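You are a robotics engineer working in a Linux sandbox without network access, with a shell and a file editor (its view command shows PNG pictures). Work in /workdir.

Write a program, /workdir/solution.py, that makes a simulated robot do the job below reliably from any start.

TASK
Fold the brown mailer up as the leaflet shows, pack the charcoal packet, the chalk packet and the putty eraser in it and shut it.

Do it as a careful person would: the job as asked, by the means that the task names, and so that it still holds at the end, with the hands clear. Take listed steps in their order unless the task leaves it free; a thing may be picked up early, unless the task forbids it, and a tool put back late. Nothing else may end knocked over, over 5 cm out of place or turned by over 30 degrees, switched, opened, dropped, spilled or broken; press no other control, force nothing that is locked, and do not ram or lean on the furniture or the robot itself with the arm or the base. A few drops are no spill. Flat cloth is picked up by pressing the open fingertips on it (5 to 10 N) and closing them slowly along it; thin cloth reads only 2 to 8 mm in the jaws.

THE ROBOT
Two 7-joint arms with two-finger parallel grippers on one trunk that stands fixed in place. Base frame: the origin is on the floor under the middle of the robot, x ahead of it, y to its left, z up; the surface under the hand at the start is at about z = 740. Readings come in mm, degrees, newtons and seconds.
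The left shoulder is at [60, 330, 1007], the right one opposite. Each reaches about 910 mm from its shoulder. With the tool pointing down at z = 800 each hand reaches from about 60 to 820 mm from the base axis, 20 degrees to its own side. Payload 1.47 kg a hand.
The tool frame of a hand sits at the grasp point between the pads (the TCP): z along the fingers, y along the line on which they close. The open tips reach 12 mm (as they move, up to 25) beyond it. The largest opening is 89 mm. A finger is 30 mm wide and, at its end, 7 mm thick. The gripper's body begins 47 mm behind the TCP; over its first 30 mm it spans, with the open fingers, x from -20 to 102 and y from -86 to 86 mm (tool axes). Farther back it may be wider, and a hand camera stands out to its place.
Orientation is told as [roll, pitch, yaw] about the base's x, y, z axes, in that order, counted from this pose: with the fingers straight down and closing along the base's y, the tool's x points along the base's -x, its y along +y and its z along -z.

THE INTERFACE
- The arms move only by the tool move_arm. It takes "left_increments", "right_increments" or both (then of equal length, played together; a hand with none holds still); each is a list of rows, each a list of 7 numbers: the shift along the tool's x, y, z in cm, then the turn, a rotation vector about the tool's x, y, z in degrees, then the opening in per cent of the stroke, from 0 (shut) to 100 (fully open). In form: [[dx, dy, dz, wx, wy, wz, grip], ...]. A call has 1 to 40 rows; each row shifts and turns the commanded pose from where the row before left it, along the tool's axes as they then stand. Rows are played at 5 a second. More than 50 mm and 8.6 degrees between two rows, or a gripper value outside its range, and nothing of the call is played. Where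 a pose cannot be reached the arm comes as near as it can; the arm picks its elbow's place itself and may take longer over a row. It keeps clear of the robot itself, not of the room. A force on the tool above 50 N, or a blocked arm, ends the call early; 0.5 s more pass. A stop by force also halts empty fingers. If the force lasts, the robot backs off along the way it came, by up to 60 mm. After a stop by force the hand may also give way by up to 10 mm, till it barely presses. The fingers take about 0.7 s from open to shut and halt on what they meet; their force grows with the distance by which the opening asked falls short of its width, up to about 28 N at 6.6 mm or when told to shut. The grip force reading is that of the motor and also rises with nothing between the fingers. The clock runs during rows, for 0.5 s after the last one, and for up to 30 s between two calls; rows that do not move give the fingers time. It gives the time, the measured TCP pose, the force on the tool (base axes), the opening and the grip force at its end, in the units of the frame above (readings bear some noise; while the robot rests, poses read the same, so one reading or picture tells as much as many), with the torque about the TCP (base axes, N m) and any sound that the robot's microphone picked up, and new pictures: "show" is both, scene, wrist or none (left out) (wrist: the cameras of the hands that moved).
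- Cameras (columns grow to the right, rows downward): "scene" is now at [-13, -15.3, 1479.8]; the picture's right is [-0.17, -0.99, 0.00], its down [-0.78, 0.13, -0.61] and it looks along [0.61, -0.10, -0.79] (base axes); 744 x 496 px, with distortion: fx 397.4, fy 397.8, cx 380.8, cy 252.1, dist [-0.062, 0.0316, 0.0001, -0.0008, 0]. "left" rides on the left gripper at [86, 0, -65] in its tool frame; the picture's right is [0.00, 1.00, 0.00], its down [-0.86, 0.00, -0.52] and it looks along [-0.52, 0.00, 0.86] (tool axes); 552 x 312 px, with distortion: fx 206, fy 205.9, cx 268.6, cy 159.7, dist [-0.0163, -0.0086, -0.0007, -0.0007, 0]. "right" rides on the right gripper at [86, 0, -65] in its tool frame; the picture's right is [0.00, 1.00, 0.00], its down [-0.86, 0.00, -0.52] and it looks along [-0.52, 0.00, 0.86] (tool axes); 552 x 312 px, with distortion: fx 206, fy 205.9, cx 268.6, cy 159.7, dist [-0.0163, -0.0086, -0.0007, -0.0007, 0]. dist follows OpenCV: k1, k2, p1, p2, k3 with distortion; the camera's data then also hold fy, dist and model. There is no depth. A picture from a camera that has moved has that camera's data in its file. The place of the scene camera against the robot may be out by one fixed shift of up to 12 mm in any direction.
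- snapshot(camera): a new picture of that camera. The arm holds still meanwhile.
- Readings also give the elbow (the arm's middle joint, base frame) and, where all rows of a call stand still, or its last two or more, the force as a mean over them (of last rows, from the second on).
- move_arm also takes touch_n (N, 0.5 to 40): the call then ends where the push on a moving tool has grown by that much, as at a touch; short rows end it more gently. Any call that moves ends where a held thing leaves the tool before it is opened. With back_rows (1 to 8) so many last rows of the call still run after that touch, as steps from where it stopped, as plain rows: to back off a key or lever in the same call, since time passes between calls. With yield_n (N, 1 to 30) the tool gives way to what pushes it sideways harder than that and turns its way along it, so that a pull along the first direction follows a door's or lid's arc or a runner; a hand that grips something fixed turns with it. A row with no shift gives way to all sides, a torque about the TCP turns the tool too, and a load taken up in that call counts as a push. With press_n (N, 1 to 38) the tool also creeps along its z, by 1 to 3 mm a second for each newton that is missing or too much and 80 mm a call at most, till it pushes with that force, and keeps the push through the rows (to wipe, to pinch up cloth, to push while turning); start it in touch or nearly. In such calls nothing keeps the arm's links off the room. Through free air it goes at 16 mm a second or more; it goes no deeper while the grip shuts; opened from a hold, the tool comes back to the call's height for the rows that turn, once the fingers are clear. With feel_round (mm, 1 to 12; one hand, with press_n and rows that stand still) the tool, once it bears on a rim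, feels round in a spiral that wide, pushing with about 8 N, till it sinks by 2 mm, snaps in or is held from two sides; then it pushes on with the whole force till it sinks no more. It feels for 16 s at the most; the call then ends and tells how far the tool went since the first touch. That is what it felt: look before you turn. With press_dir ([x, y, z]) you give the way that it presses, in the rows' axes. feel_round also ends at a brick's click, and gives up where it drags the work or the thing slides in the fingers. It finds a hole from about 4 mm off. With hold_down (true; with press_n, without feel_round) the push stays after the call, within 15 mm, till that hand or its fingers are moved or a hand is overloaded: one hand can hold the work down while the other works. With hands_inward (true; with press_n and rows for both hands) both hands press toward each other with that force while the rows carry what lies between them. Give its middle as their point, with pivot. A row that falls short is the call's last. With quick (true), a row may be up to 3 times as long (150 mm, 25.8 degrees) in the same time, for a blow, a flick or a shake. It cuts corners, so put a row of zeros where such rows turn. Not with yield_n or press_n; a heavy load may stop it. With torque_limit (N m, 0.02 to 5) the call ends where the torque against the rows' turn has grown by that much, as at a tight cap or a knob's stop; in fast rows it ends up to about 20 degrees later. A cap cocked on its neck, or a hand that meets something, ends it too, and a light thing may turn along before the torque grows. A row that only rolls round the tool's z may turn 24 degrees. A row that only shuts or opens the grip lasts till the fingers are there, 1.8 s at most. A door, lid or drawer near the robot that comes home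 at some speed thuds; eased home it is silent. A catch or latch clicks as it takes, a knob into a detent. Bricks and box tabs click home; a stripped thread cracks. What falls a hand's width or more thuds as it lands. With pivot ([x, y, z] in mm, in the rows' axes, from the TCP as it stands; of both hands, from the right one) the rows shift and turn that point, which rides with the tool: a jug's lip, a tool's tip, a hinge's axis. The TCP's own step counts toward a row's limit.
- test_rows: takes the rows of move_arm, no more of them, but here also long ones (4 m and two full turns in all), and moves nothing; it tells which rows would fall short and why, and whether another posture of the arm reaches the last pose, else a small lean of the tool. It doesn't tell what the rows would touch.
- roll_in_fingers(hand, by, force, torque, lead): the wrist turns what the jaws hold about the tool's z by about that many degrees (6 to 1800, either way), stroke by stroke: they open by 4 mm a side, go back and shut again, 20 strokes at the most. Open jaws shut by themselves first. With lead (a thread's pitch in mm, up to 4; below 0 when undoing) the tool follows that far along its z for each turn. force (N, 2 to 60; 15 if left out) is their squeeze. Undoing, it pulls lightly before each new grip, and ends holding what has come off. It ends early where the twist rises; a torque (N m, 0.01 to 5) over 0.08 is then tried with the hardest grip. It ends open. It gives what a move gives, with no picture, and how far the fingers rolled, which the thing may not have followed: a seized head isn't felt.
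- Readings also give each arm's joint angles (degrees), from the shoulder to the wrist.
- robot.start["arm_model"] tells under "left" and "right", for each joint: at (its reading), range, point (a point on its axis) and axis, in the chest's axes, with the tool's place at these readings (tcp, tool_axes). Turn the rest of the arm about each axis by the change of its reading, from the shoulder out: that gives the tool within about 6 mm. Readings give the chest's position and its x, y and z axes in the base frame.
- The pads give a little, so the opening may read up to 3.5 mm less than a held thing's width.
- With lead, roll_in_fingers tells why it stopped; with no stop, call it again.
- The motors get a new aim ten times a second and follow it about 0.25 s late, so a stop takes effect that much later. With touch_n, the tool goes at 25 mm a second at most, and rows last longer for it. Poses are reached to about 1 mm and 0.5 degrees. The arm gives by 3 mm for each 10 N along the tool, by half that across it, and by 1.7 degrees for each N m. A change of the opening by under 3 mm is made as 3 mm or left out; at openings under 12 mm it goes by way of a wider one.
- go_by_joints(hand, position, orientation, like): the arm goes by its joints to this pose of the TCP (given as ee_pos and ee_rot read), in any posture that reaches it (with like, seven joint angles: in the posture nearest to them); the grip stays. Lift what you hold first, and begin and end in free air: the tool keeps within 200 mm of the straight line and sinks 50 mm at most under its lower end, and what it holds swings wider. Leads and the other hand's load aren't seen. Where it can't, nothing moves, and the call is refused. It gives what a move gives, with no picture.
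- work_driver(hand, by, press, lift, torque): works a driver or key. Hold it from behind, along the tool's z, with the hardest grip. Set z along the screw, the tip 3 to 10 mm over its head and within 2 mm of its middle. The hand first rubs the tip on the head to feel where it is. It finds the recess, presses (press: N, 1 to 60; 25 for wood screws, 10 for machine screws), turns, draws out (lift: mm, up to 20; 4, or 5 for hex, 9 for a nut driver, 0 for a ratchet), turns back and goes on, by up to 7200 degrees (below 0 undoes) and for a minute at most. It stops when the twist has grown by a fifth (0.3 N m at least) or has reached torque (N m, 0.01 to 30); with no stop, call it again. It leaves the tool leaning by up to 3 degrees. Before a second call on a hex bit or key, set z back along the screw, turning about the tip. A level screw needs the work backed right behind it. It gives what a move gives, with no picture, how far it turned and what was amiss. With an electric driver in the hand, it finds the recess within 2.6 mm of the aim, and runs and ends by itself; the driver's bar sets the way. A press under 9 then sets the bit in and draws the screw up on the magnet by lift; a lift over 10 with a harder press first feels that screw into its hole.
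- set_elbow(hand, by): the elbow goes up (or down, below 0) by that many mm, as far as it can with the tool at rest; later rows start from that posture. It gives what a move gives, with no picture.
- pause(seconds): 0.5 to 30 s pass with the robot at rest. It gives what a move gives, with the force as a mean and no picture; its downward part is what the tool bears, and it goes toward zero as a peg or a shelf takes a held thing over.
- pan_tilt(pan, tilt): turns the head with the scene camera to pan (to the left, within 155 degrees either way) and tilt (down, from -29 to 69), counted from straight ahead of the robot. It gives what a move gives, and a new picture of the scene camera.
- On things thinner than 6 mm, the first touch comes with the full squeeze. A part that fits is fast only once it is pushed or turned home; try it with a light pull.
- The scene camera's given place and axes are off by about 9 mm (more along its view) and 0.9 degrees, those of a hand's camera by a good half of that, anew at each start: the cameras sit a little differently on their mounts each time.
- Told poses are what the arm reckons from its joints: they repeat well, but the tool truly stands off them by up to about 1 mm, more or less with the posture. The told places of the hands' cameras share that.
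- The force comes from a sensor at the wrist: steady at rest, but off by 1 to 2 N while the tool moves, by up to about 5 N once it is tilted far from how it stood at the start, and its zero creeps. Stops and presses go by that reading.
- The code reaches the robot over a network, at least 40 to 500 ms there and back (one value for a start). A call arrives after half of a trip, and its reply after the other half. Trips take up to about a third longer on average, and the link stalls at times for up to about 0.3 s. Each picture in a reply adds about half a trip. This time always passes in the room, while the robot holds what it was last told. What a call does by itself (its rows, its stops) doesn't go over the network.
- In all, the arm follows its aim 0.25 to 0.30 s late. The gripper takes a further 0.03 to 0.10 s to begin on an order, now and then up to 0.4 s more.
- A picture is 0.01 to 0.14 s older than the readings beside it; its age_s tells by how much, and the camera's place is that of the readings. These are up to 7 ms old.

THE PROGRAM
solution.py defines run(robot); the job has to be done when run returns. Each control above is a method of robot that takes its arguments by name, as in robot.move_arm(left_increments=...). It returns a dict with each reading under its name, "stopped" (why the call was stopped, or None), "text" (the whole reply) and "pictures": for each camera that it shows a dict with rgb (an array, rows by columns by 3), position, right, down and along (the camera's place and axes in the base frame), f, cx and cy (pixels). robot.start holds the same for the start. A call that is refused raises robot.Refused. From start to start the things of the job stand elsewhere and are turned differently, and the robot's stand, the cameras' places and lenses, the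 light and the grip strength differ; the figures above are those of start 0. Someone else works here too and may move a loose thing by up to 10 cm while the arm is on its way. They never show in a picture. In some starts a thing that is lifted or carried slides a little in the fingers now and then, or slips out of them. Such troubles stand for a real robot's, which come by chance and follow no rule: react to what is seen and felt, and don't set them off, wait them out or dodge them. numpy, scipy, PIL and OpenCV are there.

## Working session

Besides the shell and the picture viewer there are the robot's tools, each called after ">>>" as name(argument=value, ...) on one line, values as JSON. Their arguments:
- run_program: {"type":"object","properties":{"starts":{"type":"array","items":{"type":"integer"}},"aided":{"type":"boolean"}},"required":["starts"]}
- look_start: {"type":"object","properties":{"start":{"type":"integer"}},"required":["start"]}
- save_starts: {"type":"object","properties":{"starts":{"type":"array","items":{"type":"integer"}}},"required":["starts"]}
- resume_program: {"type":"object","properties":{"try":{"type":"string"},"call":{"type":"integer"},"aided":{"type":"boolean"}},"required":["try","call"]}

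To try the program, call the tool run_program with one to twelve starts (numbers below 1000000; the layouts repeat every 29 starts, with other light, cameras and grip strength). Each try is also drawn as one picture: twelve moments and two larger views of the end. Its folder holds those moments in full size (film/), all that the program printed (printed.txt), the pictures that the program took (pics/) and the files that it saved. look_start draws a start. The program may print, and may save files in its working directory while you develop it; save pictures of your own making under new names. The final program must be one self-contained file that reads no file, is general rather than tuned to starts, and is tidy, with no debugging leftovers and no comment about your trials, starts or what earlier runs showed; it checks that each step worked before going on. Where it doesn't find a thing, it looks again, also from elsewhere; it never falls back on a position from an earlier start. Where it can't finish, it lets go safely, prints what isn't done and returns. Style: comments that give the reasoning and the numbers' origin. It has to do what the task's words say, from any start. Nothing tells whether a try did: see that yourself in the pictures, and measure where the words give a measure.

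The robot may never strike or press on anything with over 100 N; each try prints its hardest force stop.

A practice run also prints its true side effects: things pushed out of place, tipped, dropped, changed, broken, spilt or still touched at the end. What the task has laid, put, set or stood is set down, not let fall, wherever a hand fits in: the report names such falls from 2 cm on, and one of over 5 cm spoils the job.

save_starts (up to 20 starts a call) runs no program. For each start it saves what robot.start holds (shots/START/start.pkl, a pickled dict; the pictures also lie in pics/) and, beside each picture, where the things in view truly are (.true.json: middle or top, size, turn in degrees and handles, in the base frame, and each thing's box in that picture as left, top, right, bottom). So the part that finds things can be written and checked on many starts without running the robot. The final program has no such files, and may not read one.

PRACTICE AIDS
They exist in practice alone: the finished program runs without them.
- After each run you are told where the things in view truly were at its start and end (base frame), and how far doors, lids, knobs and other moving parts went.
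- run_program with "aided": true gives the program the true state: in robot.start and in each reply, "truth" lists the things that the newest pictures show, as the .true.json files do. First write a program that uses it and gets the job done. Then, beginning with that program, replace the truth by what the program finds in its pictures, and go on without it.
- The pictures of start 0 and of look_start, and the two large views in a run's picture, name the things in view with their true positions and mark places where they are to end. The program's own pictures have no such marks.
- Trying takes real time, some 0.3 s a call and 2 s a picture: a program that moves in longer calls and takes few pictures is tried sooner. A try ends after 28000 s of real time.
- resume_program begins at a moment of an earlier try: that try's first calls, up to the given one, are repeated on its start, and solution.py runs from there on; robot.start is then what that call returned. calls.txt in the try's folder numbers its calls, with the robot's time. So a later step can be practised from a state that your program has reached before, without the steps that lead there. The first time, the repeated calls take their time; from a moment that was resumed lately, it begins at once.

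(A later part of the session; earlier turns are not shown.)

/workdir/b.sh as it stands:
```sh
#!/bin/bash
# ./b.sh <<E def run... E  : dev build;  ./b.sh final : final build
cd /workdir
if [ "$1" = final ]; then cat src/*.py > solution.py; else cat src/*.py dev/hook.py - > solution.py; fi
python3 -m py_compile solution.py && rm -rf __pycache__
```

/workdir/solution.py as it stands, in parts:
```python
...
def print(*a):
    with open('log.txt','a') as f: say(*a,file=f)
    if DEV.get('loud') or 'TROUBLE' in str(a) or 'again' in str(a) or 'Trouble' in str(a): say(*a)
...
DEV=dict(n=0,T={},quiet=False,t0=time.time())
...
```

>>> resume_program(try="133_start5202", call=403, aided=true)

```text
start 5202: the program ran to its end; ended at 844 s after 138 calls; force stops 0; side effects: none; picture: runs/135_start5202/film.png
truly, at the start (base frame, mm): brown mailer middle [302.0, 156.0, 741.0], turned -81.0 degrees; charcoal packet middle [409.0, -200.0, 757.0], turned 105.0 degrees; brown mailer inside top [306.0, 156.0, 743.0], turned -81.0 degrees; chalk packet middle [494.0, -184.0, 757.0], turned 101.0 degrees; putty eraser middle [574.0, -168.0, 757.0], turned 98.0 degrees; brown mailer lid middle [474.0, 184.0, 741.0], turned to -0.0 degrees (shut 90.0, open 0.0); brown mailer tuck flap middle [555.0, 197.0, 741.0], turned to -0.0 degrees (shut 90.0, open 0.0); brown mailer left lid wing middle [455.0, 291.0, 741.0], turned to 0.0 degrees (shut 90.0, open 0.0); brown mailer back wall middle [389.0, 170.0, 741.0], turned to -0.0 degrees (shut 90.0, open 0.0); brown mailer right lid wing middle [490.0, 76.0, 741.0], turned to 0.0 degrees (shut 90.0, open 0.0); brown mailer left back ear middle [369.0, 281.0, 741.0], turned to 0.0 degrees (shut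 90.0, open 0.0); goods board middle [490.0, -184.0, 750.0], turned 101.0 degrees; brown mailer right back ear middle [405.0, 58.0, 741.0], turned to 0.0 degrees (shut 90.0, open 0.0); mailer leaflet middle [767.0, 168.0, 873.0], turned -89.0 degrees; brown mailer left outer wall middle [281.0, 284.0, 741.0], turned to -0.0 degrees (shut 90.0, open 0.0); brown mailer left wall top middle [274.0, 323.0, 741.0], turned to 0.0 degrees (shut 90.0, open 0.0)
truly, at the end (base frame, mm): brown mailer middle [422.0, 171.0, 741.0], turned -90.0 degrees; charcoal packet middle [406.0, -198.0, 757.0], turned 105.0 degrees; brown mailer inside top [426.0, 171.0, 743.0], turned -90.0 degrees; chalk packet middle [424.0, 170.0, 751.0], turned -180.0 degrees; putty eraser middle [574.0, -167.0, 757.0], turned 98.0 degrees; brown mailer right lid wing middle [478.0, 63.0, 863.0], turned to 0.1 degrees (shut 90.0, open 0.0); brown mailer left lid wing middle [477.0, 280.0, 863.0], turned to 0.1 degrees (shut 90.0, open 0.0); brown mailer tuck flap middle [479.0, 172.0, 947.0], turned to 0.1 degrees (shut 90.0, open 0.0); brown mailer right wall top middle [423.0, 81.0, 815.0], turned to 88.6 degrees (shut 90.0, open 0.0); brown mailer left wall top middle [422.0, 262.0, 816.0], turned to 69.6 degrees (shut 90.0, open 0.0); brown mailer right outer wall middle [423.0, 78.0, 778.0], turned to 89.6 degrees (shut 90.0, open 0.0); brown mailer left outer wall middle [422.0, 265.0, 778.0], turned to 89.9 degrees (shut 90.0, open 0.0); brown mailer left inner wall middle [422.0, 257.0, 781.0], turned to 108.7 degrees (shut 90.0, open 0.0); brown mailer right inner wall middle [423.0, 85.0, 779.0], turned to 90.9 degrees (shut 90.0, open 0.0); brown mailer lid middle [477.0, 172.0, 864.0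], turned to 0.3 degrees (shut 90.0, open 0.0); goods board middle [489.0, -184.0, 750.0], turned 101.0 degrees
truly, parts that move: brown mailer lid turns from 90 (shut) to 0 (open) degrees: -0 at the start, -0 to 0.3 on the way, 0.3 at the end; brown mailer tuck flap turns from 90 (shut) to 0 (open) degrees: -0 at the start, -0 to 0.1 on the way, 0.1 at the end; brown mailer left lid wing turns from 90 (shut) to 0 (open) degrees: 0 at the start, 0 to 0.1 on the way, 0.1 at the end; brown mailer back wall turns from 90 (shut) to 0 (open) degrees: -0 at the start, -0 to 88.3 on the way, 88.3 at the end; brown mailer right lid wing turns from 90 (shut) to 0 (open) degrees: 0 at the start, 0 to 0.1 on the way, 0.1 at the end; brown mailer left back ear turns from 90 (shut) to 0 (open) degrees: 0 at the start, 0 to 89.5 on the way, 89.5 at the end; brown mailer right back ear turns from 90 (shut) to 0 (open) degrees: 0 at the start, 0 to 0 on the way, 0 at the end; brown mailer left outer wall turns from 90 (shut) to 0 (open) degrees: -0 at the start, -0 to 89.9 on the way, 89.9 at the end
[408] start chalk[355.4  68.8  17. ] y11 t0 putty[339.8 149.8  17. ] y8 t0 charc[368.9 -18.3  17. ] y15 t0 box [-1.9  1.6]
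chalk [ 492.  -182.6  757. ] eraser [ 580.8 -171.1  748. ]
drag from [352.2  68.4  17. ] to [346.5 101.9]
[422] dragged tip[261.3 -42.9 320.2] F[ 0.4  1.  -0.1] chalk[351.5  98.8  17. ] y5 t0 putty[339.8 149.8  17. ] y8 t0 charc[368.9 -18.3  17. ] y15 t0 box [-1.9  1.6]
freer [-19.8  -2.5   0. ]
The chalk packet: the fingers do not get down beside it. Trying again.
The chalk packet: the fingers do not get down beside it. Trying again.
The chalk packet: the fingers do not get down beside it. Trying again.
drag from [347.2 103.2  17. ] to [349.5  83.3]
[508] dragged tip[261.2 -38.5 319.4] F[0.3 1.1 0. ] chalk[352.4  81.8  17. ] y-1 t0 putty[338.8 149.8  17. ] y8 t0 charc[368.9 -18.3  17. ] y15 t0 box [-1.9  1.1]
ALL DONE
[541] end chalk[ 1.3  1.7 11. ] y90 t0 putty[339.1 149.9  17. ] y8 t0 charc[369.2 -18.3  17. ] y15 t0 box [-1.8  0.9]
```

```bash
cd /workdir && ls runs/133_start5202 | head -20; tail -25 runs/133_start5202/log.txt; echo ----; head -20 runs/135_start5202/log.txt; cat src/5_fold*.py
```

```text
calls.txt
film
film.png
log.txt
pics
printed.txt
solution.py
state_left.pkl
state_right.pkl
[273] look n259 s0.36 F~85 Ro~15 Ri~3 | B83 F88 Ro11 Rt6 Ri6 Lbe90 Lfe90 d[-2.9  0.7] 0.1
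[278] look n186 s0.47  | B77 F80 Ro8 Rt4 Ri4 Lo3 Lbe80 Lfe83 d[-1.9 -0.8] -0.4
[281] grip l 0 -> 3.2 25N
[285] look n249 s0.57  | B76 F79 Ro12 Rt6 Ri5 Lbe91 Lfe91 d[-5.2 -2.8] 0.4
      MOVED [4.8 1.8] -0.2
[294] let go r[260.1 -39.6 320.9]F[0.3 1.7 0.4] l[258.8 -39.9 320.7]F[-0.1  0.1 -0.4] Rfe86 Lbe80 Lfe83 d[-4.2 -2.2] 0.1
[301] look n338 s0.45  | B75 F79 Lbe80 Lfe83 d[-0.9  0.6] 0.2
[305] grip l 0 -> 3.2 25N
[309] look n323 s0.36  | B75 F78 Rbe76 Rfe86 Lbe88 Lfe88 d[-4.   1.6] 0.6
[316] look n269 s0.29 F~84 | B83 F88 Rbe76 Rfe86 Lbe90 Lfe90 d[-4.1  2.3] 0.3
[326] look n250 s0.32 F~85 Ri~-3 | B83 F88 Ro24 Lbe90 Lfe90 d[-3.8  0.9] 0.3
[331] look n241 s0.34  | B77 F80 Ro24 Lbe80 Lfe83 d[-4.1  0.8] 0.1
[334] grip l 0 -> 3.2 25N
[338] look n226 s0.38  | B76 F78 Ro23 Lbe90 Lfe90 d[-4.4 -0.7] 0.3
[345] look n238 s0.32  | B87 F89 Ro59 Rt6 Ri5 Lbe90 Lfe90 d[-1.1  1. ] -0.0
[355] look n255 s0.34  | B88 F90 Ro59 Rt6 Ri5 Lbe90 Lfe90 d[-1.1  1. ] -0.0
   >361 move heard: click
== right done at call 368 t=610s real=279s
[374] look n507 s0.43  | B88 F90 Ro90 Rt89 Ri90 Rfe90 Lfe83 d[-1.1  0.8] 0.2
[376] grip r 0 -> 9.7 28N
[377] grip l 0 -> 0.0 22N
[387] look n196 s0.49  | B88 F90 Ro90 Rt90 Ri91 Rbe90 Lo10 Lt6 Li5 d[-1.7 -0.1] -0.8
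   >394 move heard: click
== left done at call 403 t=686s real=388s
[406] end r[259.7 -43.9 320.7]F[0.  0.5 0. ] l[259.9 -37.  319. ]F[-0.   0.2 -0.6] Ro90 Rt88 Ri91 Lo90 Lt94 Li86 Lbe90 Lfe90 d[5.5 3.5] -2.7
----
[412] grip r 0 -> 0.0 20N
[429] STRAIN r 76 cost < pick_up < carry_in < pack_good
The chalk packet: the fingers do not get down beside it. Trying again.
[448] STRAIN r 76 cost < pick_up < carry_in < pack_good
The chalk packet: the fingers do not get down beside it. Trying again.
[476] STRAIN r 76 cost < pick_up < carry_in < pack_good
   ~477 NEAR r [-134.   66.  136.  126.  -42.  107. -170.] move < go < grip
The chalk packet: the fingers do not get down beside it. Trying again.
[498] grip r 0 -> 0.0 22N
[512] STRAIN r 71 cost < pick_up < carry_in < pack_good
[526] grip r 47 -> 50.0 19N
== chalk done at call 539 t=844s real=177s
# ---------------------------------------------------------- folding the box up
#
# A crease springs back to about 0.6 of the angle it was bent to, and a little
# less far if it is held there. So each is bent well past square, and held.

WALLS = {'front': 2, 'back': 2}  # how unsure the two long walls are once they stand
UPRIGHT_LID = {'lid': 4}


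def holding(hand, spot, axes, opening=0.):
    """The poses over, near and on a spot (u, v) at which the hand holds the card down."""
    corner = abs(axes[2, 0]) * 12 + abs(axes[2, 1]) * (opening / 2 + 5)  # how far it hangs below the tip
    return [hand.pose((*spot, CARD + corner + height), axes, opening) for height in (110, 25, 1)]


def hold(hand, poses, newtons):
    hand.go(*poses)
    hand.press(newtons)
    if hand.force()[2] < newtons / 2:
        raise Trouble(f'the {hand.name} hand does not bear on the card')


def check_wall(cell, wall):
    """A long wall should rest near 78 degrees; the ears draw it upright later."""
    gauge(cell, wall, (78, 45, 15))
    look(cell, {'front': 8, 'back': 8})
    if cell.mailer.angles[wall] < 62:
        raise Trouble(f'the {wall} wall does not stay up')


def raise_front_edge(cell, worker, holder, back_hold):
    """Nothing gets under card that lies flat. So one pad is pushed against the front
    wall's edge and lifts it by friction, until the crease keeps a gap of 14 mm or more."""
    def pad(v, w):
        return worker.pose((30, v, w), rx(4) @ down(0), WIDE, (0, WIDE / 2, 0))

    # Bent by 11 mm, finger and arm push with about 10 N.
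    for push in (11, 13, 9, 15, 11):
        worker.go(pad(-135, 120), pad(-135, 50))
        holder.go(back_hold()[0])
        look(cell, {'front': 8})
        worker.go(pad(-133, 6), pad(-132, 3), step=10)
        worker.go(pad(-132, -4), step=1.5, touch_n=2)
        floor = min(worker.tip()[2] - 3.6, 2)  # the tips' middle is 3.1 mm above the pad's corner
        hold(holder, back_hold()[1:], 32)
        radius = 72.8 - push
        arc = [pad(-HALF_DEPTH - (radius - 0.08 * a) * np.cos(np.radians(a)),
                   floor + (radius - 0.08 * a) * np.sin(np.radians(a)) + 0.08 * a) for a in range(0, 51, 5)]
        worker.go(pad(-130, floor), *arc, step=4)
        worker.sync()
        worker.go(worker.shifted((0, -45, 0)))
        worker.sync()
        cell.mailer.angles['front'] = 15
        look(cell, {'front': 15})
        if cell.mailer.angles['front'] > 11:
            return
        holder.release()
    raise Trouble('the front wall does not come off the table')


def fold_front_wall(cell):
    worker, holder = cell.hands[RIGHT], cell.hands[LEFT]

    def back_hold():
        return holding(holder, (-26, 80), lean(15, 40, 180))

    def base_hold():
        return holding(holder, (-10, 34), lean(20, 45, 180))

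    def finger(tip, tilt=30):
        """Close to the robot, the tilted wrist would meet the trunk, or, within about 215 mm of it,
        the left shoulder. It then swings out to the right as well, in the finger's own plane,
        with the finger's lower corner as high as before."""
        from_shoulder = np.linalg.norm(cell.mailer.to_base((*FRONT_WRIST, 0))[:2] - SHOULDERS[LEFT])
        aside = max(np.interp(cell.mailer.origin[0], (345, 385), (24, 0)),
                    np.interp(from_shoulder, (195, 250), (24, 0))) * np.interp(tilt, (8, 30), (0, 1))
        return worker.pose(tip, rx(tilt) @ ry(aside) @ down(0), 0, (0, -6, 13 * np.tan(np.radians(aside))))

    def under():
        return [finger((30, -135, 30)), finger((30, -130, 8)), finger((30, -108, 8))]

    def rocked(angle):
        hinge = np.array([0, HALF_DEPTH, CARD / 2])
        return finger(hinge + rx(-angle) @ (on({'front': 35}, 'front', 30, -106.5) - hinge), 30 - angle / 3)

    def folded(angle):
        return finger(on({'front': angle}, 'front', 30, -106.5), np.interp(angle, (20, 130), (30, 8)))

    holder.prepare(*back_hold(), *base_hold())
    worker.prepare(finger((30, -90, 120), 4), finger((30, -90, 5), 4),
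                   *under(), rocked(45), folded(30), folded(132))
    if cell.mailer.angles.get('back', 0) < 11:
        raise_front_edge(cell, worker, holder, back_hold)
        worker.go(worker.pose((30, -90, 110), rx(15) @ down(0), WIDE), finger((30, -135, 110), 15), step=15)
        # With the back wall held, lifting the front wall rocks the base up. That bends the
        # back crease, so that the tuck later stands off the table and a finger gets under it.
        worker.go(*under(), step=15)
        worker.go(*map(rocked, range(0, 46, 5)), *map(rocked, range(40, 4, -5)), finger((30, -140, 30)), step=10)
        holder.release()
        cell.mailer.angles.update(front=22, back=17)
    hold(holder, base_hold(), 25)
    look(cell, {'front': 10, 'back': 10})
    if cell.mailer.angles['back'] < 11:
        raise Trouble('the back crease has not taken a bend')
    # Past 132 degrees the ears would jam on the side flaps; the arm gives by the other 4.
    worker.go(*under(), step=15)
    worker.go(*map(folded, range(32, 137, 8)), step=8)
    cell.wait(25)
    worker.go(*map(folded, range(128, 50, -12)), step=12)
    worker.go(worker.shifted((0, -15, 60)), worker.shifted((100, 0, 140)))
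    check_wall(cell, 'front')
    holder.release()
    holder.withdraw((80, 0, 100))
    worker.withdraw()


def fold_back_wall(cell):
    """A finger goes under the tuck from the left and swings it over, with the lid and the back wall."""
    worker, holder = cell.hands[LEFT], cell.hands[RIGHT]

    def flap_hold():
        """The lid outweighs the base and rocks it up, so it takes two fingers, one near
        each edge of the side flap (98 mm wide), to lay the base flat."""
        return holding(holder, (190, 3), lean(0, 20, 0), 60)

    def under():
        return [worker.pose(tip, lean(0, 55, 180)) for tip in ((150, 255, 130), (110, 255, 16), (62, 255, 16))]

    def folded(angle, u=58):
        """As the tuck comes over toward the robot, the wrist trails behind, clear of the shoulder."""
        azimuth = np.interp(angle, (70, 130), (0, 25))
        return worker.pose(on({'back': angle}, 'tuck', u, 248, -8), lean(azimuth, 55, azimuth + 180))

    holder.prepare(*flap_hold())
    worker.prepare(*under(), *map(folded, (50, 80, 110, 140)))
    hold(holder, flap_hold(), 28)
    look(cell, {'front': 2, 'back': 4})
    worker.go(*under(), step=20)
    worker.go(*map(folded, range(13, 139, 5)), step=20)
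    cell.wait(25)
    # A little further out, or the finger's link would rub on the tuck and drag it back.
    worker.go(*(folded(angle, 63) for angle in range(130, 69, -10)), step=25)
    worker.withdraw((120, 0, 0))
    check_wall(cell, 'back')
    holder.release()
    holder.withdraw((0, 0, 60))


def make_room(cell):
    """With the lid off the table, the mailer can go where both arms reach best."""
    outline = outline_of(cell.mailer)
    behind = [(u, v) for u in range(-200, 201, 40) for v in (90, 150, 210)]  # for the hands at the lid
    target = cell.room.best_place((445, 120), outline, [*outline, *behind], [(-90, -140)])
    slide(cell, target, 200, WALLS)


def ear_is_folded(cell, wall, side):
    return cell.mailer.angles.get((wall + ' ear', side), 0) >= 82


def fold_ears(cell, side):
    """The shut fingers come from outside the wall and sweep each ear round to 140 degrees.
    Their places are u and the distance in from the wall. The back ear goes first,
    since its stroke would push a folded front ear out again."""
    hand = cell.hands[side]
    for wall, height, axes, way_in, sweep, way_out in (
            ('back', 27, rx(20) @ ry(45) @ down(-60), [(200, 0, 120), (185, -32, 20), (128, -30, 0)],
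             [(126, -10), (122, 12), (108, 30), (85, 36), (66.5, 31)],
             [(85, 36, 0), (110, 32, 0), (165, 32, 20), (200, 32, 100)]),
            ('front', 45, ry(10) @ down(0), [(150, -30, 100), (130, -25, 0)],
             [(128, -8), (126, 15), (115, 30), (95, 36), (72, 29)],
             [(90, 34, 0), (115, 34, 0), (150, 34, 30), (170, 34, 100)])):
        if ear_is_folded(cell, wall, side):
            continue

        def at(u, inward, lift=0):
            v = (HALF_DEPTH + height) * (1 if wall == 'back' else -1)
            return hand.pose(on(cell.mailer.angles, wall, u, v, CARD / 2 + inward) + UP * lift, axes)

        hand.prepare(*(at(*place) for place in way_in + sweep))
        hand.go(at(*way_in[0]))
        look(cell, WALLS)
        hand.go(*(at(*place) for place in way_in))
        hand.go(*(at(*place) for place in sweep), step=10)
        cell.wait(8)
        hand.go(*(at(*place) for place in way_out), step=12)
        hand.withdraw()
        heading = cell.mailer.yaw
        if gauge(cell, (wall + ' ear', side), (82, 40, 0)) < 82:
            raise Trouble(f'the {hand.name} {wall} ear does not stay folded')
        if abs(cell.mailer.yaw - heading) > 6:  # a box that is well held turns by 1 degree
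            raise Trouble(f'the box has given way instead of the {hand.name} {wall} ear')


def at_ears(hand, u, w, opening, tilt=14):
    """Astride both folded ears of one side, leaning clear of the wing. The pads cover
    5 mm or more of each ear's tip, at about 12 mm from their ends."""
    return hand.pose((u, -1.4, w + 11.6), rx(tilt) @ down(-90), opening, (0, 0, -12))


def close_on_ears(cell, hand, w, tilt=14):
    """Pinch the ears with the fingertips at w. The lid keeps the back wall 2 degrees behind the
    front wall; the pinch makes up for that as it rolls back from a larger tilt, by a third of the roll."""
    hand.go(at_ears(hand, 96, w, 36, tilt), step=15)
    hand.go(*(at_ears(hand, 90, w, opening, tilt) for opening in (12, 0, 0)), step=3)
    if not 1 < hand.grip(0) < 8:
        raise Trouble('the fingers have missed the ears')
    hand.go(*(at_ears(hand, 90, w, 0, angle) for angle in np.linspace(tilt, 14, 4)))
    look(cell, {'front': 2, 'back': 6})


def draw_walls(cell, hand, goal):
    """Push the pinched ears down. That draws the long walls toward the goal angle, by one degree for each mm."""
    for _ in range(6):
        back = cell.mailer.angles['back']  # the lid shows it well; the front wall has little silhouette
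        if back > goal - 1.2:
            if cell.mailer.angles['front'] < back - 6:
                raise Trouble('the front ear has slipped out of the fingers')
            return
        drop = min(0.85 * (goal - back), 10)  # a little short, so as not to overshoot
        level = hand.tip()[2] - drop
        for _ in range(8):  # the creases yield at about 17 N, and the arm gives by 8 mm before that
            if hand.tip()[2] > level + 0.5 and hand.force()[2] < 30:
                hand.go(hand.shifted((0, 0, min(level - hand.tip()[2], -1.5))), step=3)
        # The pads keep the angle by friction; left under load, the ears would creep on.
        hand.go(hand.shifted((0, 0, 0.3 * max(hand.force()[2] - 3, 0))), step=3)
        cell.mailer.angles.update(back=back + drop, front=cell.mailer.angles['front'] + drop)
        look(cell, {'front': 2, 'back': 6})
        if cell.mailer.angles['back'] < back + drop - 6:
            break
    raise Trouble('the ears do not draw the long walls upright')


def pinch_ears(cell, hand):
    """Hold the box by the ears of one side, with the long walls drawn nearly upright."""
    hand.prepare(at_ears(hand, 110, 150, 36), at_ears(hand, 96, 25, 36, 20), at_ears(hand, 90, 5, 0))
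    hand.go(at_ears(hand, 110, 150, 36))
    cell.mailer.angles.update(front=70, back=70)  # pushing the ears has splayed the walls
    look(cell, WALLS)
    hand.go(at_ears(hand, 96, 100, 36), step=15)
    try:
        close_on_ears(cell, hand, 25)
        # Closing may shift the box, and the fingertips belong at v = 1.5. By 3 mm further
        # forward they lose the back ear; as much further back, the palm jams on the front ear.
        for _ in range(2):
            if not -0.5 < hand.tip()[1] < 3:
                hand.grip(36)
                close_on_ears(cell, hand, 25)
        draw_walls(cell, hand, 82)  # any further, and the palm would bear on the front ear
    except Trouble:
        # The leaving fingers bend a lost ear open. Folding both anew also splays the walls alike again.
        cell.mailer.angles.update({('back ear', hand.side): 70, ('front ear', hand.side): 70, 'front': 72})
        raise


def pinch_anew(cell, hand):
    """To draw the long walls fully upright takes a second pinch, from where they now rest."""
    hand.grip(36)
    hand.sync()
    hand.go(at_ears(hand, 96, 21, 36, 20), step=5)
    cell.mailer.angles.update(front=79, back=78)
    look(cell, WALLS)
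    close_on_ears(cell, hand, 21, 20)


def fold_side_wall(cell, side):
    """Stand the outer wall up and roll the inner one over the ears, until its tab clicks
    into the base. The other hand has hold of the box."""
    hand, holder = cell.hands[side], cell.hands[-side]

    def flap(outer, top, inner, along):
        return on({('outer', 1): outer, ('top', 1): top, ('inner', 1): inner}, ('inner', 1), 173 + along, 2)

    def finger(tip):
        return hand.pose(tip, rx(15) @ ry(45) @ down(-90), 0, (0, 6, 0))

    def rolled(angle, along, tilt, outside):
        """One pad on the inner wall, which has turned by this angle; the other at u = outside."""
        top = min(angle - 10, 90)  # the narrow top has to fold first, or the tab lands beside its slot
        tip = flap(90, top, angle - top, along)
        opening = max(0, (outside - tip[0]) / np.cos(np.radians(tilt)))
        return hand.pose(tip, rx(15) @ ry(tilt) @ down(-90), opening, (0, opening / 2, 0))

    def raising():
        return [finger(flap(outer, 4, 4, along)) for outer, along in ((40, 52), (60, 50), (80, 33), (90, 25))]

    def rolling():
        return [rolled(*place) for place in (
            (6, 25, 45, 126), (30, 25, 45, 113), (50, 25, 45, 103), (65, 26, 42, 97), (80, 28, 38, 96),
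            (100, 33, 28, 96), (120, 40, 18, 96), (135, 46, 10, 96), (150, 50, 3, 96), (160, 54, 0, 96))]

    def astride(w, opening):
        """The outer pad on the wall's outer face at u = 94.7. The double wall is 9.2 thick."""
        return hand.pose((94.7 - max(opening, 9.2) / 2, 2, w), rx(15) @ down(-90), opening)

    def carry(mover, *way, **options):
        mover.go(*way, holding=True, **options)
        if not holder.pinches():
            raise Trouble('the box has slipped out of the fingers')

    # The left wrist ends close to its shoulder. With that elbow outward the last joint
    # would meet its stop, and with it on top the shoulder's first and third axes line up.
    hand.prepare(finger((280, 0, 100)), finger((222, 0, 48)), *raising(), *rolling()[::3], astride(12, 10),
                 outward=-ELBOW if side == LEFT else ELBOW)
    hand.go(finger((280, 0, 100)), finger((275, 0, 48)), step=15)
    # The holder lifts the whole box, so that a finger can get under the flap.
    # Should the box slide in its fingers, it meets the table early, hence the touch.
    carry(holder, holder.shifted((0, 0, 70)), step=10)
    carry(hand, finger((222, 0, 48)), step=15)
    carry(holder, holder.shifted((0, 0, -70)), step=5, touch_n=12)
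    hand.go(finger((222, 0, 14)), step=10)
    rests_at = max(cell.mailer.angles.get(('outer', side), 0), 11)
    cell.mailer.angles.update({('outer', side): rests_at, ('top', side): 5, ('inner', side): 5})
    look(cell, {**WALLS, ('outer', side): 5, ('inner', side): 5})
    if not is_locked(cell, -side):
        pinch_anew(cell, holder)
    # An ear that rests short of square overhangs the crease. It would jam a flat flap
    # as it comes down with its wall, but slides off a steep one. So the flap rises first.
    hand.go(*raising()[:2], step=10)
    cell.mailer.angles.update({('outer', side): 58, ('top', side): 7, ('inner', side): 7})
    try:
        # The top folds over the ears only if the long walls stand at 85 degrees
        # or more, and beyond 90 they are in the inner wall's way.
        if not is_locked(cell, -side):
            draw_walls(cell, holder, 87.7)
    finally:
        cell.mailer.angles['outer', side] = 24  # where it springs back to, should the hands let go
    hand.go(*raising()[2:], step=10)
    hand.go(*rolling()[:6], step=4)
    clicks = cell.clicks
    # Squeezed, the tab scrapes along the base up to its slot; eased, it drops in. It catches
    # at the latest when the palm has pressed the top flat, which takes 10 to 20 N.
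    for newtons in (20, 26, 32):
        hand.go(*rolling()[6:], step=4)
        hand.go(*(astride(23, opening) for opening in (20, 12, 0, 0)), step=2)
        hand.go(*[astride(23, 9.5)] * 4)
        hand.go(astride(-12, 9.5), step=2, touch_n=newtons)
        hand.go(astride(23, 9.5), astride(23, 24), step=3)
        if cell.clicks > clicks:
            break
        hand.go(*rolling()[:4:-1], step=4)
    else:
        raise Trouble(f'the {hand.name} side wall does not lock')
    cell.mailer.angles.update({('outer', side): 90, ('top', side): 88, ('inner', side): 92,
                               ('front ear', side): 90, ('back ear', side): 90, 'front': 90, 'back': 89})


def fold_left_ears(cell):
    holder = cell.hands[RIGHT]

    def base_hold():
        return holding(holder, (30, 0), lean(0, 35, 180))

    holder.prepare(*base_hold())
    holder.go(holder.shifted((60, 0, 20), base_hold()[0]))
    look(cell, WALLS)
    hold(holder, base_hold(), 30)
    fold_ears(cell, LEFT)
    holder.release()
    holder.withdraw((40, 0, 60), (120, 0, 150))


def pinch_side_wall(cell, hand, v, w, tilt):
    """Hold the box by a finished side wall, with the fingertips at (v, w), leaning forward."""
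    axes = rx(tilt) @ down(-90)

    def at(back, opening):
        return hand.pose((90.3, v, w) - axes[:, 2] * back, axes, opening)

    hand.prepare(at(200 - w, 24), at(0, 0))
    hand.go(at(200 - w, 24))
    look(cell, UPRIGHT_LID)
    hand.go(at(200 - w, 24), at(0, 24), step=15)
    if not 6 < hand.grip(0) < 13:
        raise Trouble(f'the {hand.name} hand has missed the side wall')


def leave_wall(hand):
    hand.grip(24)
    hand.withdraw((0, -20, 110 - hand.tip()[2]), (120, -20, 170 - hand.tip()[2]))  # before the wing


def is_locked(cell, side):
    return cell.mailer.angles.get(('inner', side), 0) >= 90


def fold_right_end(cell):
    if not all(ear_is_folded(cell, wall, LEFT) for wall in WALLS):
        fold_left_ears(cell)
    if not is_locked(cell, RIGHT):
        pinch_ears(cell, cell.hands[LEFT])
        fold_ears(cell, RIGHT)
        fold_side_wall(cell, RIGHT)
        for hand in cell.hands.values():
            leave_wall(hand)


def fold_left_end(cell):
    if not is_locked(cell, LEFT):
        pinch_side_wall(cell, cell.hands[RIGHT], 2, 23, 15)
        fold_side_wall(cell, LEFT)
        for hand in cell.hands.values():
            leave_wall(hand)
    hand = cell.hands[LEFT]
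    hand.swing(hand.resting(TOOL_DOWN, WIDE))  # its elbow out of the scene camera's view again
```

```bash
cd /workdir && ./b.sh final && grep -c "DEV\|pickle\|open(" solution.py; awk 'length>115' solution.py; wc -l solution.py; cp solution.py keep/final_136.py; cp -r src keep/src_136; python3 -c "
L=[22,24,26,27,28,11,10,3,7,14,18,20]
print([6003+29*i+l for i,l in enumerate(L)], [(6003+29*i+l)%29 for i,l in enumerate(L)])"
```

```text
0
1912 solution.py
[6025, 6056, 6087, 6117, 6147, 6159, 6187, 6209, 6242, 6278, 6311, 6342] [22, 24, 26, 27, 28, 11, 10, 3, 7, 14, 18, 20]
```

>>> run_program(starts=[6025,6056,6087,6117,6147,6159,6187,6209,6242,6278,6311,6342])

```text
start 6025: the program ran to its end; ended at 1115 s after 565 calls; force stops 0; side effects: none; picture: runs/136_start6025/film.png
truly, at the start (base frame, mm): brown mailer middle [462.0, 188.0, 741.0], turned -93.0 degrees; charcoal packet middle [611.0, -342.0, 757.0], turned -134.0 degrees; brown mailer inside top [466.0, 187.0, 743.0], turned -93.0 degrees; chalk packet middle [552.0, -279.0, 757.0], turned -137.0 degrees; putty eraser middle [497.0, -219.0, 757.0], turned -141.0 degrees; brown mailer front wall middle [374.0, 192.0, 741.0], turned to -0.0 degrees (shut 90.0, open 0.0); brown mailer right outer wall middle [456.0, 58.0, 741.0], turned to -0.0 degrees (shut 90.0, open 0.0); brown mailer right front ear middle [370.0, 79.0, 741.0], turned to -0.0 degrees (shut 90.0, open 0.0); brown mailer back wall middle [550.0, 183.0, 741.0], turned to -0.0 degrees (shut 90.0, open 0.0); brown mailer right back ear middle [543.0, 71.0, 741.0], turned to 0.0 degrees (shut 90.0, open 0.0); brown mailer right wall top middle [454.0, 18.0, 741.0], turned to 0.0 degrees (shut 90.0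, open 0.0); brown mailer left front ear middle [381.0, 304.0, 741.0], turned to -0.0 degrees (shut 90.0, open 0.0); brown mailer left outer wall middle [468.0, 317.0, 741.0], turned to -0.0 degrees (shut 90.0, open 0.0); brown mailer right inner wall middle [452.0, -21.0, 741.0], turned to 0.0 degrees (shut 90.0, open 0.0); brown mailer left back ear middle [554.0, 296.0, 741.0], turned to 0.0 degrees (shut 90.0, open 0.0); brown mailer lid middle [636.0, 179.0, 741.0], turned to -0.0 degrees (shut 90.0, open 0.0)
truly, at the end (base frame, mm): brown mailer middle [436.0, 122.0, 741.0], turned -90.0 degrees; brown mailer right wall top middle [435.0, 31.0, 815.0], turned to 89.4 degrees (shut 90.0, open 0.0); brown mailer left wall top middle [437.0, 212.0, 814.0], turned to 92.8 degrees (shut 90.0, open 0.0); brown mailer right outer wall middle [435.0, 28.0, 778.0], turned to 89.6 degrees (shut 90.0, open 0.0); brown mailer left outer wall middle [437.0, 215.0, 778.0], turned to 89.6 degrees (shut 90.0, open 0.0); brown mailer left inner wall middle [437.0, 208.0, 779.0], turned to 86.6 degrees (shut 90.0, open 0.0); brown mailer lid middle [436.0, 122.0, 812.0], turned to 91.5 degrees (shut 90.0, open 0.0); goods board middle [555.0, -282.0, 750.0], turned -137.0 degrees; brown mailer front wall middle [384.0, 122.0, 778.0], turned to 89.3 degrees (shut 90.0, open 0.0); brown mailer back wall middle [487.0, 121.0, 778.0], turned to 91.0 degrees (shut 90.0, open 0.0)
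truly, parts that move: brown mailer front wall turns from 90 (shut) to 0 (open) degrees: -0 at the start, -0 to 133.6 on the way, 89.3 at the end; brown mailer right outer wall turns from 90 (shut) to 0 (open) degrees: -0 at the start, -0 to 90.3 on the way, 89.6 at the end; brown mailer right front ear turns from 90 (shut) to 0 (open) degrees: -0 at the start, -1.3 to 144.2 on the way, 89.5 at the end; brown mailer back wall turns from 90 (shut) to 0 (open) degrees: -0 at the start, -0 to 91.1 on the way, 91 at the end; brown mailer right back ear turns from 90 (shut) to 0 (open) degrees: 0 at the start, -3.7 to 144.8 on the way, 89.5 at the end; brown mailer right wall top turns from 90 (shut) to 0 (open) degrees: 0 at the start, -0.3 to 99.1 on the way, 89.4 at the end; brown mailer left front ear turns from 90 (shut) to 0 (open) degrees: -0 at the start, -1.4 to 141.4 on the way, 89.5 at the end; brown mailer left outer wall turns from 90 (shut) to 0 (open) degrees: -0 at the start, -0 to 90.3 on the way, 89.6 at the end
The charcoal packet: it has slipped out of the fingers. Trying again.
The mailer is folded, packed and shut.

start 6056: the program ran to its end; ended at 1071 s after 545 calls; force stops 0; side effects: none; picture: runs/136_start6056/film.png
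truly, at the start (base frame, mm): brown mailer middle [396.0, 28.0, 741.0], turned -105.0 degrees; charcoal packet middle [561.0, -385.0, 757.0], turned -158.0 degrees; brown mailer inside top [400.0, 27.0, 743.0], turned -105.0 degrees; chalk packet middle [534.0, -304.0, 757.0], turned -162.0 degrees; putty eraser middle [508.0, -226.0, 757.0], turned -165.0 degrees; goods board middle [535.0, -307.0, 750.0], turned -161.0 degrees; brown mailer left back ear middle [508.0, 116.0, 741.0], turned to 0.0 degrees (shut 90.0, open 0.0); brown mailer back wall middle [481.0, 6.0, 741.0], turned to -0.0 degrees (shut 90.0, open 0.0); brown mailer left lid wing middle [591.0, 90.0, 741.0], turned to 0.0 degrees (shut 90.0, open 0.0); brown mailer left outer wall middle [429.0, 154.0, 741.0], turned to -0.0 degrees (shut 90.0, open 0.0); brown mailer lid middle [565.0, -16.0, 741.0], turned to -0.0 degrees (shut 90.0, open 0.0); brown mailer left wall top middle [439.0, 193.0, 741.0], turned to 0.0 degrees (shut 90.0, open 0.0); brown mailer left inner wall middle [449.0, 230.0, 741.0], turned to 0.0 degrees (shut 90.0, open 0.0); brown mailer left front ear middle [341.0, 159.0, 741.0], turned to -0.0 degrees (shut 90.0, open 0.0); brown mailer tuck flap middle [645.0, -37.0, 741.0], turned to -0.0 degrees (shut 90.0, open 0.0); brown mailer right back ear middle [451.0, -103.0, 741.0], turned to 0.0 degrees (shut 90.0, open 0.0)
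truly, at the end (base frame, mm): brown mailer right wall top middle [431.0, 26.0, 815.0], turned to 88.4 degrees (shut 90.0, open 0.0); brown mailer left wall top middle [436.0, 206.0, 814.0], turned to 92.2 degrees (shut 90.0, open 0.0); brown mailer right outer wall middle [431.0, 22.0, 778.0], turned to 89.6 degrees (shut 90.0, open 0.0); brown mailer left outer wall middle [436.0, 209.0, 778.0], turned to 89.6 degrees (shut 90.0, open 0.0); brown mailer left inner wall middle [436.0, 202.0, 779.0], turned to 87.2 degrees (shut 90.0, open 0.0); brown mailer lid middle [434.0, 116.0, 812.0], turned to 91.5 degrees (shut 90.0, open 0.0); goods board middle [535.0, -307.0, 750.0], turned -161.0 degrees; brown mailer front wall middle [382.0, 117.0, 778.0], turned to 89.3 degrees (shut 90.0, open 0.0); brown mailer back wall middle [485.0, 115.0, 778.0], turned to 91.0 degrees (shut 90.0, open 0.0)
truly, parts that move: brown mailer left back ear turns from 90 (shut) to 0 (open) degrees: 0 at the start, -1.3 to 140.4 on the way, 89.5 at the end; brown mailer back wall turns from 90 (shut) to 0 (open) degrees: -0 at the start, -0 to 91.1 on the way, 91 at the end; brown mailer left lid wing turns from 90 (shut) to 0 (open) degrees: 0 at the start, -6.3 to 157.3 on the way, 93.8 at the end; brown mailer left outer wall turns from 90 (shut) to 0 (open) degrees: -0 at the start, -0 to 90.3 on the way, 89.6 at the end; brown mailer lid turns from 90 (shut) to 0 (open) degrees: -0 at the start, -2.8 to 91.5 on the way, 91.5 at the end; brown mailer left wall top turns from 90 (shut) to 0 (open) degrees: 0 at the start, -0.1 to 99.5 on the way, 92.2 at the end; brown mailer left inner wall turns from 90 (shut) to 0 (open) degrees: 0 at the start, 0 to 108.5 on the way, 87.2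 at the end; brown mailer left front ear turns from 90 (shut) to 0 (open) degrees: -0 at the start, -0.7 to 139.6 on the way, 89.5 at the end
The mailer is folded, packed and shut.

start 6087: the program ran to its end; ended at 1007 s after 566 calls; force stops 0; side effects: none; picture: runs/136_start6087/film.png
truly, at the start (base frame, mm): brown mailer middle [328.0, 266.0, 741.0], turned -90.0 degrees; charcoal packet middle [429.0, -275.0, 757.0], turned -139.0 degrees; brown mailer inside top [332.0, 266.0, 743.0], turned -90.0 degrees; chalk packet middle [376.0, -207.0, 757.0], turned -142.0 degrees; putty eraser middle [326.0, -142.0, 757.0], turned -146.0 degrees; brown mailer left lid wing middle [502.0, 374.0, 741.0], turned to 0.0 degrees (shut 90.0, open 0.0); brown mailer tuck flap middle [585.0, 265.0, 741.0], turned to -0.0 degrees (shut 90.0, open 0.0); brown mailer lid middle [502.0, 265.0, 741.0], turned to -0.0 degrees (shut 90.0, open 0.0); mailer leaflet middle [772.0, 232.0, 873.0], turned -76.0 degrees; goods board middle [379.0, -210.0, 750.0], turned -142.0 degrees; brown mailer left back ear middle [415.0, 379.0, 741.0], turned to 0.0 degrees (shut 90.0, open 0.0); brown mailer back wall middle [416.0, 266.0, 741.0], turned to -0.0 degrees (shut 90.0, open 0.0); brown mailer right lid wing middle [501.0, 156.0, 741.0], turned to 0.0 degrees (shut 90.0, open 0.0); brown mailer right back ear middle [414.0, 153.0, 741.0], turned to 0.0 degrees (shut 90.0, open 0.0); brown mailer left outer wall middle [328.0, 396.0, 741.0], turned to -0.0 degrees (shut 90.0, open 0.0); brown mailer left wall top middle [329.0, 436.0, 741.0], turned to 0.0 degrees (shut 90.0, open 0.0)
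truly, at the end (base frame, mm): brown mailer right wall top middle [457.0, 63.0, 815.0], turned to 88.5 degrees (shut 90.0, open 0.0); brown mailer left wall top middle [419.0, 239.0, 814.0], turned to 91.4 degrees (shut 90.0, open 0.0); goods board middle [379.0, -210.0, 750.0], turned -142.0 degrees; brown mailer right outer wall middle [458.0, 60.0, 778.0], turned to 89.6 degrees (shut 90.0, open 0.0); brown mailer right inner wall middle [456.0, 67.0, 779.0], turned to 90.9 degrees (shut 90.0, open 0.0); brown mailer left outer wall middle [418.0, 242.0, 778.0], turned to 89.6 degrees (shut 90.0, open 0.0); brown mailer left inner wall middle [419.0, 235.0, 779.0], turned to 88.0 degrees (shut 90.0, open 0.0); brown mailer lid middle [438.0, 151.0, 813.0], turned to 91.2 degrees (shut 90.0, open 0.0); brown mailer front wall middle [387.0, 140.0, 778.0], turned to 89.3 degrees (shut 90.0, open 0.0); brown mailer tuck flap middle [390.0, 141.0, 778.0], turned to 88.5 degrees (shut 90.0, open 0.0); brown mailer back wall middle [488.0, 162.0, 778.0], turned to 91.0 degrees (shut 90.0, open 0.0)
truly, parts that move: brown mailer left lid wing turns from 90 (shut) to 0 (open) degrees: 0 at the start, -7.6 to 160.1 on the way, 95.4 at the end; brown mailer tuck flap turns from 90 (shut) to 0 (open) degrees: -0 at the start, -0 to 131.3 on the way, 88.5 at the end; brown mailer lid turns from 90 (shut) to 0 (open) degrees: -0 at the start, -2.5 to 91.5 on the way, 91.2 at the end; brown mailer left back ear turns from 90 (shut) to 0 (open) degrees: 0 at the start, -1.3 to 140.3 on the way, 89.5 at the end; brown mailer back wall turns from 90 (shut) to 0 (open) degrees: -0 at the start, -0 to 91.1 on the way, 91 at the end; brown mailer right lid wing turns from 90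 (shut) to 0 (open) degrees: 0 at the start, 0 to 161.6 on the way, 96.1 at the end; brown mailer right back ear turns from 90 (shut) to 0 (open) degrees: 0 at the start, -3.7 to 142.3 on the way, 89.4 at the end; brown mailer left outer wall turns from 90 (shut) to 0 (open) degrees: -0 at the start, -0 to 90.3 on the way, 89.6 at the end
The mailer is folded, packed and shut.

start 6117: the program ran to its end; ended at 1091 s after 537 calls; force stops 0; side effects: none; picture: runs/136_start6117/film.png
truly, at the start (base frame, mm): brown mailer middle [489.0, 147.0, 741.0], turned -90.0 degrees; charcoal packet middle [591.0, -275.0, 757.0], turned -101.0 degrees; brown mailer inside top [493.0, 147.0, 743.0], turned -90.0 degrees; chalk packet middle [507.0, -254.0, 757.0], turned -104.0 degrees; putty eraser middle [428.0, -234.0, 757.0], turned -107.0 degrees; goods board middle [511.0, -255.0, 750.0], turned -104.0 degrees; brown mailer front wall middle [401.0, 147.0, 741.0], turned to -0.0 degrees (shut 90.0, open 0.0); brown mailer right front ear middle [402.0, 35.0, 741.0], turned to -0.0 degrees (shut 90.0, open 0.0); brown mailer left front ear middle [402.0, 260.0, 741.0], turned to -0.0 degrees (shut 90.0, open 0.0); brown mailer back wall middle [577.0, 147.0, 741.0], turned to -0.0 degrees (shut 90.0, open 0.0); brown mailer right outer wall middle [488.0, 17.0, 741.0], turned to -0.0 degrees (shut 90.0, open 0.0); brown mailer left outer wall middle [489.0, 277.0, 741.0], turned to -0.0 degrees (shut 90.0, open 0.0); brown mailer right back ear middle [575.0, 35.0, 741.0], turned to 0.0 degrees (shut 90.0, open 0.0); brown mailer right wall top middle [488.0, -23.0, 741.0], turned to 0.0 degrees (shut 90.0, open 0.0); brown mailer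 left back ear middle [575.0, 260.0, 741.0], turned to 0.0 degrees (shut 90.0, open 0.0); brown mailer left wall top middle [489.0, 317.0, 741.0], turned to 0.0 degrees (shut 90.0, open 0.0)
truly, at the end (base frame, mm): brown mailer middle [442.0, 132.0, 741.0], turned -90.0 degrees; brown mailer right wall top middle [442.0, 41.0, 815.0], turned to 87.9 degrees (shut 90.0, open 0.0); brown mailer left wall top middle [441.0, 222.0, 814.0], turned to 91.2 degrees (shut 90.0, open 0.0); brown mailer right outer wall middle [442.0, 38.0, 778.0], turned to 89.6 degrees (shut 90.0, open 0.0); brown mailer left outer wall middle [441.0, 225.0, 778.0], turned to 89.6 degrees (shut 90.0, open 0.0); brown mailer left inner wall middle [441.0, 218.0, 779.0], turned to 88.2 degrees (shut 90.0, open 0.0); goods board middle [511.0, -255.0, 750.0], turned -104.0 degrees; brown mailer lid middle [442.0, 132.0, 812.0], turned to 91.5 degrees (shut 90.0, open 0.0); brown mailer front wall middle [390.0, 131.0, 778.0], turned to 89.3 degrees (shut 90.0, open 0.0); brown mailer back wall middle [493.0, 132.0, 778.0], turned to 91.0 degrees (shut 90.0, open 0.0)
truly, parts that move: brown mailer front wall turns from 90 (shut) to 0 (open) degrees: -0 at the start, -0 to 134.4 on the way, 89.3 at the end; brown mailer right front ear turns from 90 (shut) to 0 (open) degrees: -0 at the start, -1.1 to 146.1 on the way, 89.4 at the end; brown mailer left front ear turns from 90 (shut) to 0 (open) degrees: -0 at the start, -1.1 to 140.6 on the way, 89.4 at the end; brown mailer back wall turns from 90 (shut) to 0 (open) degrees: -0 at the start, -0 to 91.1 on the way, 91 at the end; brown mailer right outer wall turns from 90 (shut) to 0 (open) degrees: -0 at the start, -0 to 90.3 on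 the way, 89.6 at the end; brown mailer left outer wall turns from 90 (shut) to 0 (open) degrees: -0 at the start, -0 to 90.1 on the way, 89.6 at the end; brown mailer right back ear turns from 90 (shut) to 0 (open) degrees: 0 at the start, -4.5 to 143 on the way, 89.4 at the end; brown mailer right wall top turns from 90 (shut) to 0 (open) degrees: 0 at the start, -0.3 to 99.3 on the way, 87.9 at the end
The chalk packet: it has moved. Trying again.
The mailer is folded, packed and shut.

start 6147: the program ran to its end; ended at 1002 s after 561 calls; force stops 0; side effects: none; picture: runs/136_start6147/film.png
truly, at the start (base frame, mm): brown mailer middle [435.0, 245.0, 741.0], turned -113.0 degrees; charcoal packet middle [540.0, -260.0, 757.0], turned 116.0 degrees; brown mailer inside top [439.0, 243.0, 743.0], turned -113.0 degrees; chalk packet middle [619.0, -226.0, 757.0], turned 113.0 degrees; putty eraser middle [695.0, -195.0, 757.0], turned 109.0 degrees; brown mailer right outer wall middle [385.0, 125.0, 741.0], turned to -0.0 degrees (shut 90.0, open 0.0); brown mailer right back ear middle [471.0, 107.0, 741.0], turned to 0.0 degrees (shut 90.0, open 0.0); brown mailer back wall middle [516.0, 210.0, 741.0], turned to -0.0 degrees (shut 90.0, open 0.0); brown mailer right wall top middle [369.0, 88.0, 741.0], turned to 0.0 degrees (shut 90.0, open 0.0); brown mailer right front ear middle [312.0, 174.0, 741.0], turned to -0.0 degrees (shut 90.0, open 0.0); brown mailer front wall middle [354.0, 279.0, 741.0], turned to -0.0 degrees (shut 90.0, open 0.0); brown mailer right inner wall middle [354.0, 52.0, 741.0], turned to 0.0 degrees (shut 90.0, open 0.0); brown mailer right lid wing middle [553.0, 77.0, 741.0], turned to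 0.0 degrees (shut 90.0, open 0.0); brown mailer lid middle [596.0, 177.0, 741.0], turned to -0.0 degrees (shut 90.0, open 0.0); goods board middle [615.0, -228.0, 750.0], turned 113.0 degrees; brown mailer left back ear middle [559.0, 315.0, 741.0], turned to 0.0 degrees (shut 90.0, open 0.0)
truly, at the end (base frame, mm): brown mailer right wall top middle [436.0, 37.0, 815.0], turned to 88.8 degrees (shut 90.0, open 0.0); brown mailer left wall top middle [442.0, 217.0, 814.0], turned to 91.7 degrees (shut 90.0, open 0.0); brown mailer right outer wall middle [436.0, 33.0, 778.0], turned to 89.6 degrees (shut 90.0, open 0.0); brown mailer right lid wing middle [439.0, 47.0, 786.0], turned to 95.6 degrees (shut 90.0, open 0.0); brown mailer left outer wall middle [442.0, 220.0, 778.0], turned to 89.6 degrees (shut 90.0, open 0.0); brown mailer left inner wall middle [442.0, 213.0, 779.0], turned to 87.8 degrees (shut 90.0, open 0.0); brown mailer lid middle [439.0, 127.0, 813.0], turned to 91.2 degrees (shut 90.0, open 0.0); brown mailer front wall middle [387.0, 129.0, 778.0], turned to 89.3 degrees (shut 90.0, open 0.0); brown mailer back wall middle [490.0, 125.0, 778.0], turned to 91.0 degrees (shut 90.0, open 0.0); goods board middle [615.0, -228.0, 750.0], turned 113.0 degrees
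truly, parts that move: brown mailer right outer wall turns from 90 (shut) to 0 (open) degrees: -0 at the start, -0 to 90.3 on the way, 89.6 at the end; brown mailer right back ear turns from 90 (shut) to 0 (open) degrees: 0 at the start, -4.1 to 142.8 on the way, 89.5 at the end; brown mailer back wall turns from 90 (shut) to 0 (open) degrees: -0 at the start, -0 to 91.1 on the way, 91 at the end; brown mailer right wall top turns from 90 (shut) to 0 (open) degrees: 0 at the start, -0.3 to 99.5 on the way, 88.8 at the end; brown mailer right front ear turns from 90 (shut) to 0 (open) degrees: -0 at the start, -1.4 to 149.8 on the way, 89.5 at the end; brown mailer front wall turns from 90 (shut) to 0 (open) degrees: -0 at the start, -0 to 133.8 on the way, 89.3 at the end; brown mailer right inner wall turns from 90 (shut) to 0 (open) degrees: 0 at the start, 0 to 108.9 on the way, 90.6 at the end; brown mailer right lid wing turns from 90 (shut) to 0 (open) degrees: 0 at the start, 0 to 160.8 on the way, 95.6 at the end
The putty eraser: it has moved. Trying again.
The mailer is folded, packed and shut.

start 6159: the program ran to its end; ended at 1016 s after 554 calls; force stops 0; side effects: none; picture: runs/136_start6159/film.png
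truly, at the start (base frame, mm): brown mailer middle [302.0, 156.0, 741.0], turned -81.0 degrees; charcoal packet middle [409.0, -200.0, 757.0], turned 105.0 degrees; brown mailer inside top [306.0, 156.0, 743.0], turned -81.0 degrees; chalk packet middle [494.0, -184.0, 757.0], turned 101.0 degrees; putty eraser middle [574.0, -168.0, 757.0], turned 98.0 degrees; brown mailer tuck flap middle [555.0, 197.0, 741.0], turned to -0.0 degrees (shut 90.0, open 0.0); brown mailer lid middle [474.0, 184.0, 741.0], turned to -0.0 degrees (shut 90.0, open 0.0); brown mailer left lid wing middle [455.0, 291.0, 741.0], turned to 0.0 degrees (shut 90.0, open 0.0); brown mailer back wall middle [389.0, 170.0, 741.0], turned to -0.0 degrees (shut 90.0, open 0.0); goods board middle [490.0, -184.0, 750.0], turned 101.0 degrees; brown mailer left back ear middle [369.0, 281.0, 741.0], turned to 0.0 degrees (shut 90.0, open 0.0); brown mailer right lid wing middle [490.0, 76.0, 741.0], turned to 0.0 degrees (shut 90.0, open 0.0); mailer leaflet middle [767.0, 168.0, 873.0], turned -89.0 degrees; brown mailer right back ear middle [405.0, 58.0, 741.0], turned to 0.0 degrees (shut 90.0, open 0.0); brown mailer left outer wall middle [281.0, 284.0, 741.0], turned to -0.0 degrees (shut 90.0, open 0.0); brown mailer left wall top middle [274.0, 323.0, 741.0], turned to 0.0 degrees (shut 90.0, open 0.0)
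truly, at the end (base frame, mm): brown mailer right wall top middle [416.0, 76.0, 815.0], turned to 88.4 degrees (shut 90.0, open 0.0); brown mailer left wall top middle [420.0, 257.0, 814.0], turned to 92.7 degrees (shut 90.0, open 0.0); brown mailer right outer wall middle [416.0, 73.0, 778.0], turned to 89.6 degrees (shut 90.0, open 0.0); brown mailer right lid wing middle [419.0, 87.0, 786.0], turned to 94.9 degrees (shut 90.0, open 0.0); brown mailer left outer wall middle [420.0, 260.0, 778.0], turned to 89.6 degrees (shut 90.0, open 0.0); brown mailer left inner wall middle [420.0, 253.0, 779.0], turned to 86.7 degrees (shut 90.0, open 0.0); goods board middle [490.0, -184.0, 750.0], turned 101.0 degrees; brown mailer lid middle [418.0, 166.0, 812.0], turned to 91.5 degrees (shut 90.0, open 0.0); brown mailer front wall middle [366.0, 167.0, 778.0], turned to 89.3 degrees (shut 90.0, open 0.0); brown mailer back wall middle [469.0, 165.0, 778.0], turned to 91.0 degrees (shut 90.0, open 0.0)
truly, parts that move: brown mailer tuck flap turns from 90 (shut) to 0 (open) degrees: -0 at the start, -0 to 131.2 on the way, 88.1 at the end; brown mailer lid turns from 90 (shut) to 0 (open) degrees: -0 at the start, -2.7 to 91.5 on the way, 91.5 at the end; brown mailer left lid wing turns from 90 (shut) to 0 (open) degrees: 0 at the start, -6.4 to 157.4 on the way, 93.6 at the end; brown mailer back wall turns from 90 (shut) to 0 (open) degrees: -0 at the start, -0 to 91.1 on the way, 91 at the end; brown mailer left back ear turns from 90 (shut) to 0 (open) degrees: 0 at the start, -1.2 to 139 on the way, 89.5 at the end; brown mailer right lid wing turns from 90 (shut) to 0 (open) degrees: 0 at the start, 0 to 159.2 on the way, 94.9 at the end; brown mailer right back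 ear turns from 90 (shut) to 0 (open) degrees: 0 at the start, -5 to 140.6 on the way, 89.4 at the end; brown mailer left outer wall turns from 90 (shut) to 0 (open) degrees: -0 at the start, -0 to 90.3 on the way, 89.6 at the end
The mailer is folded, packed and shut.

start 6187: the program ran to its end; ended at 992 s after 540 calls; force stops 0; side effects: none; picture: runs/136_start6187/film.png
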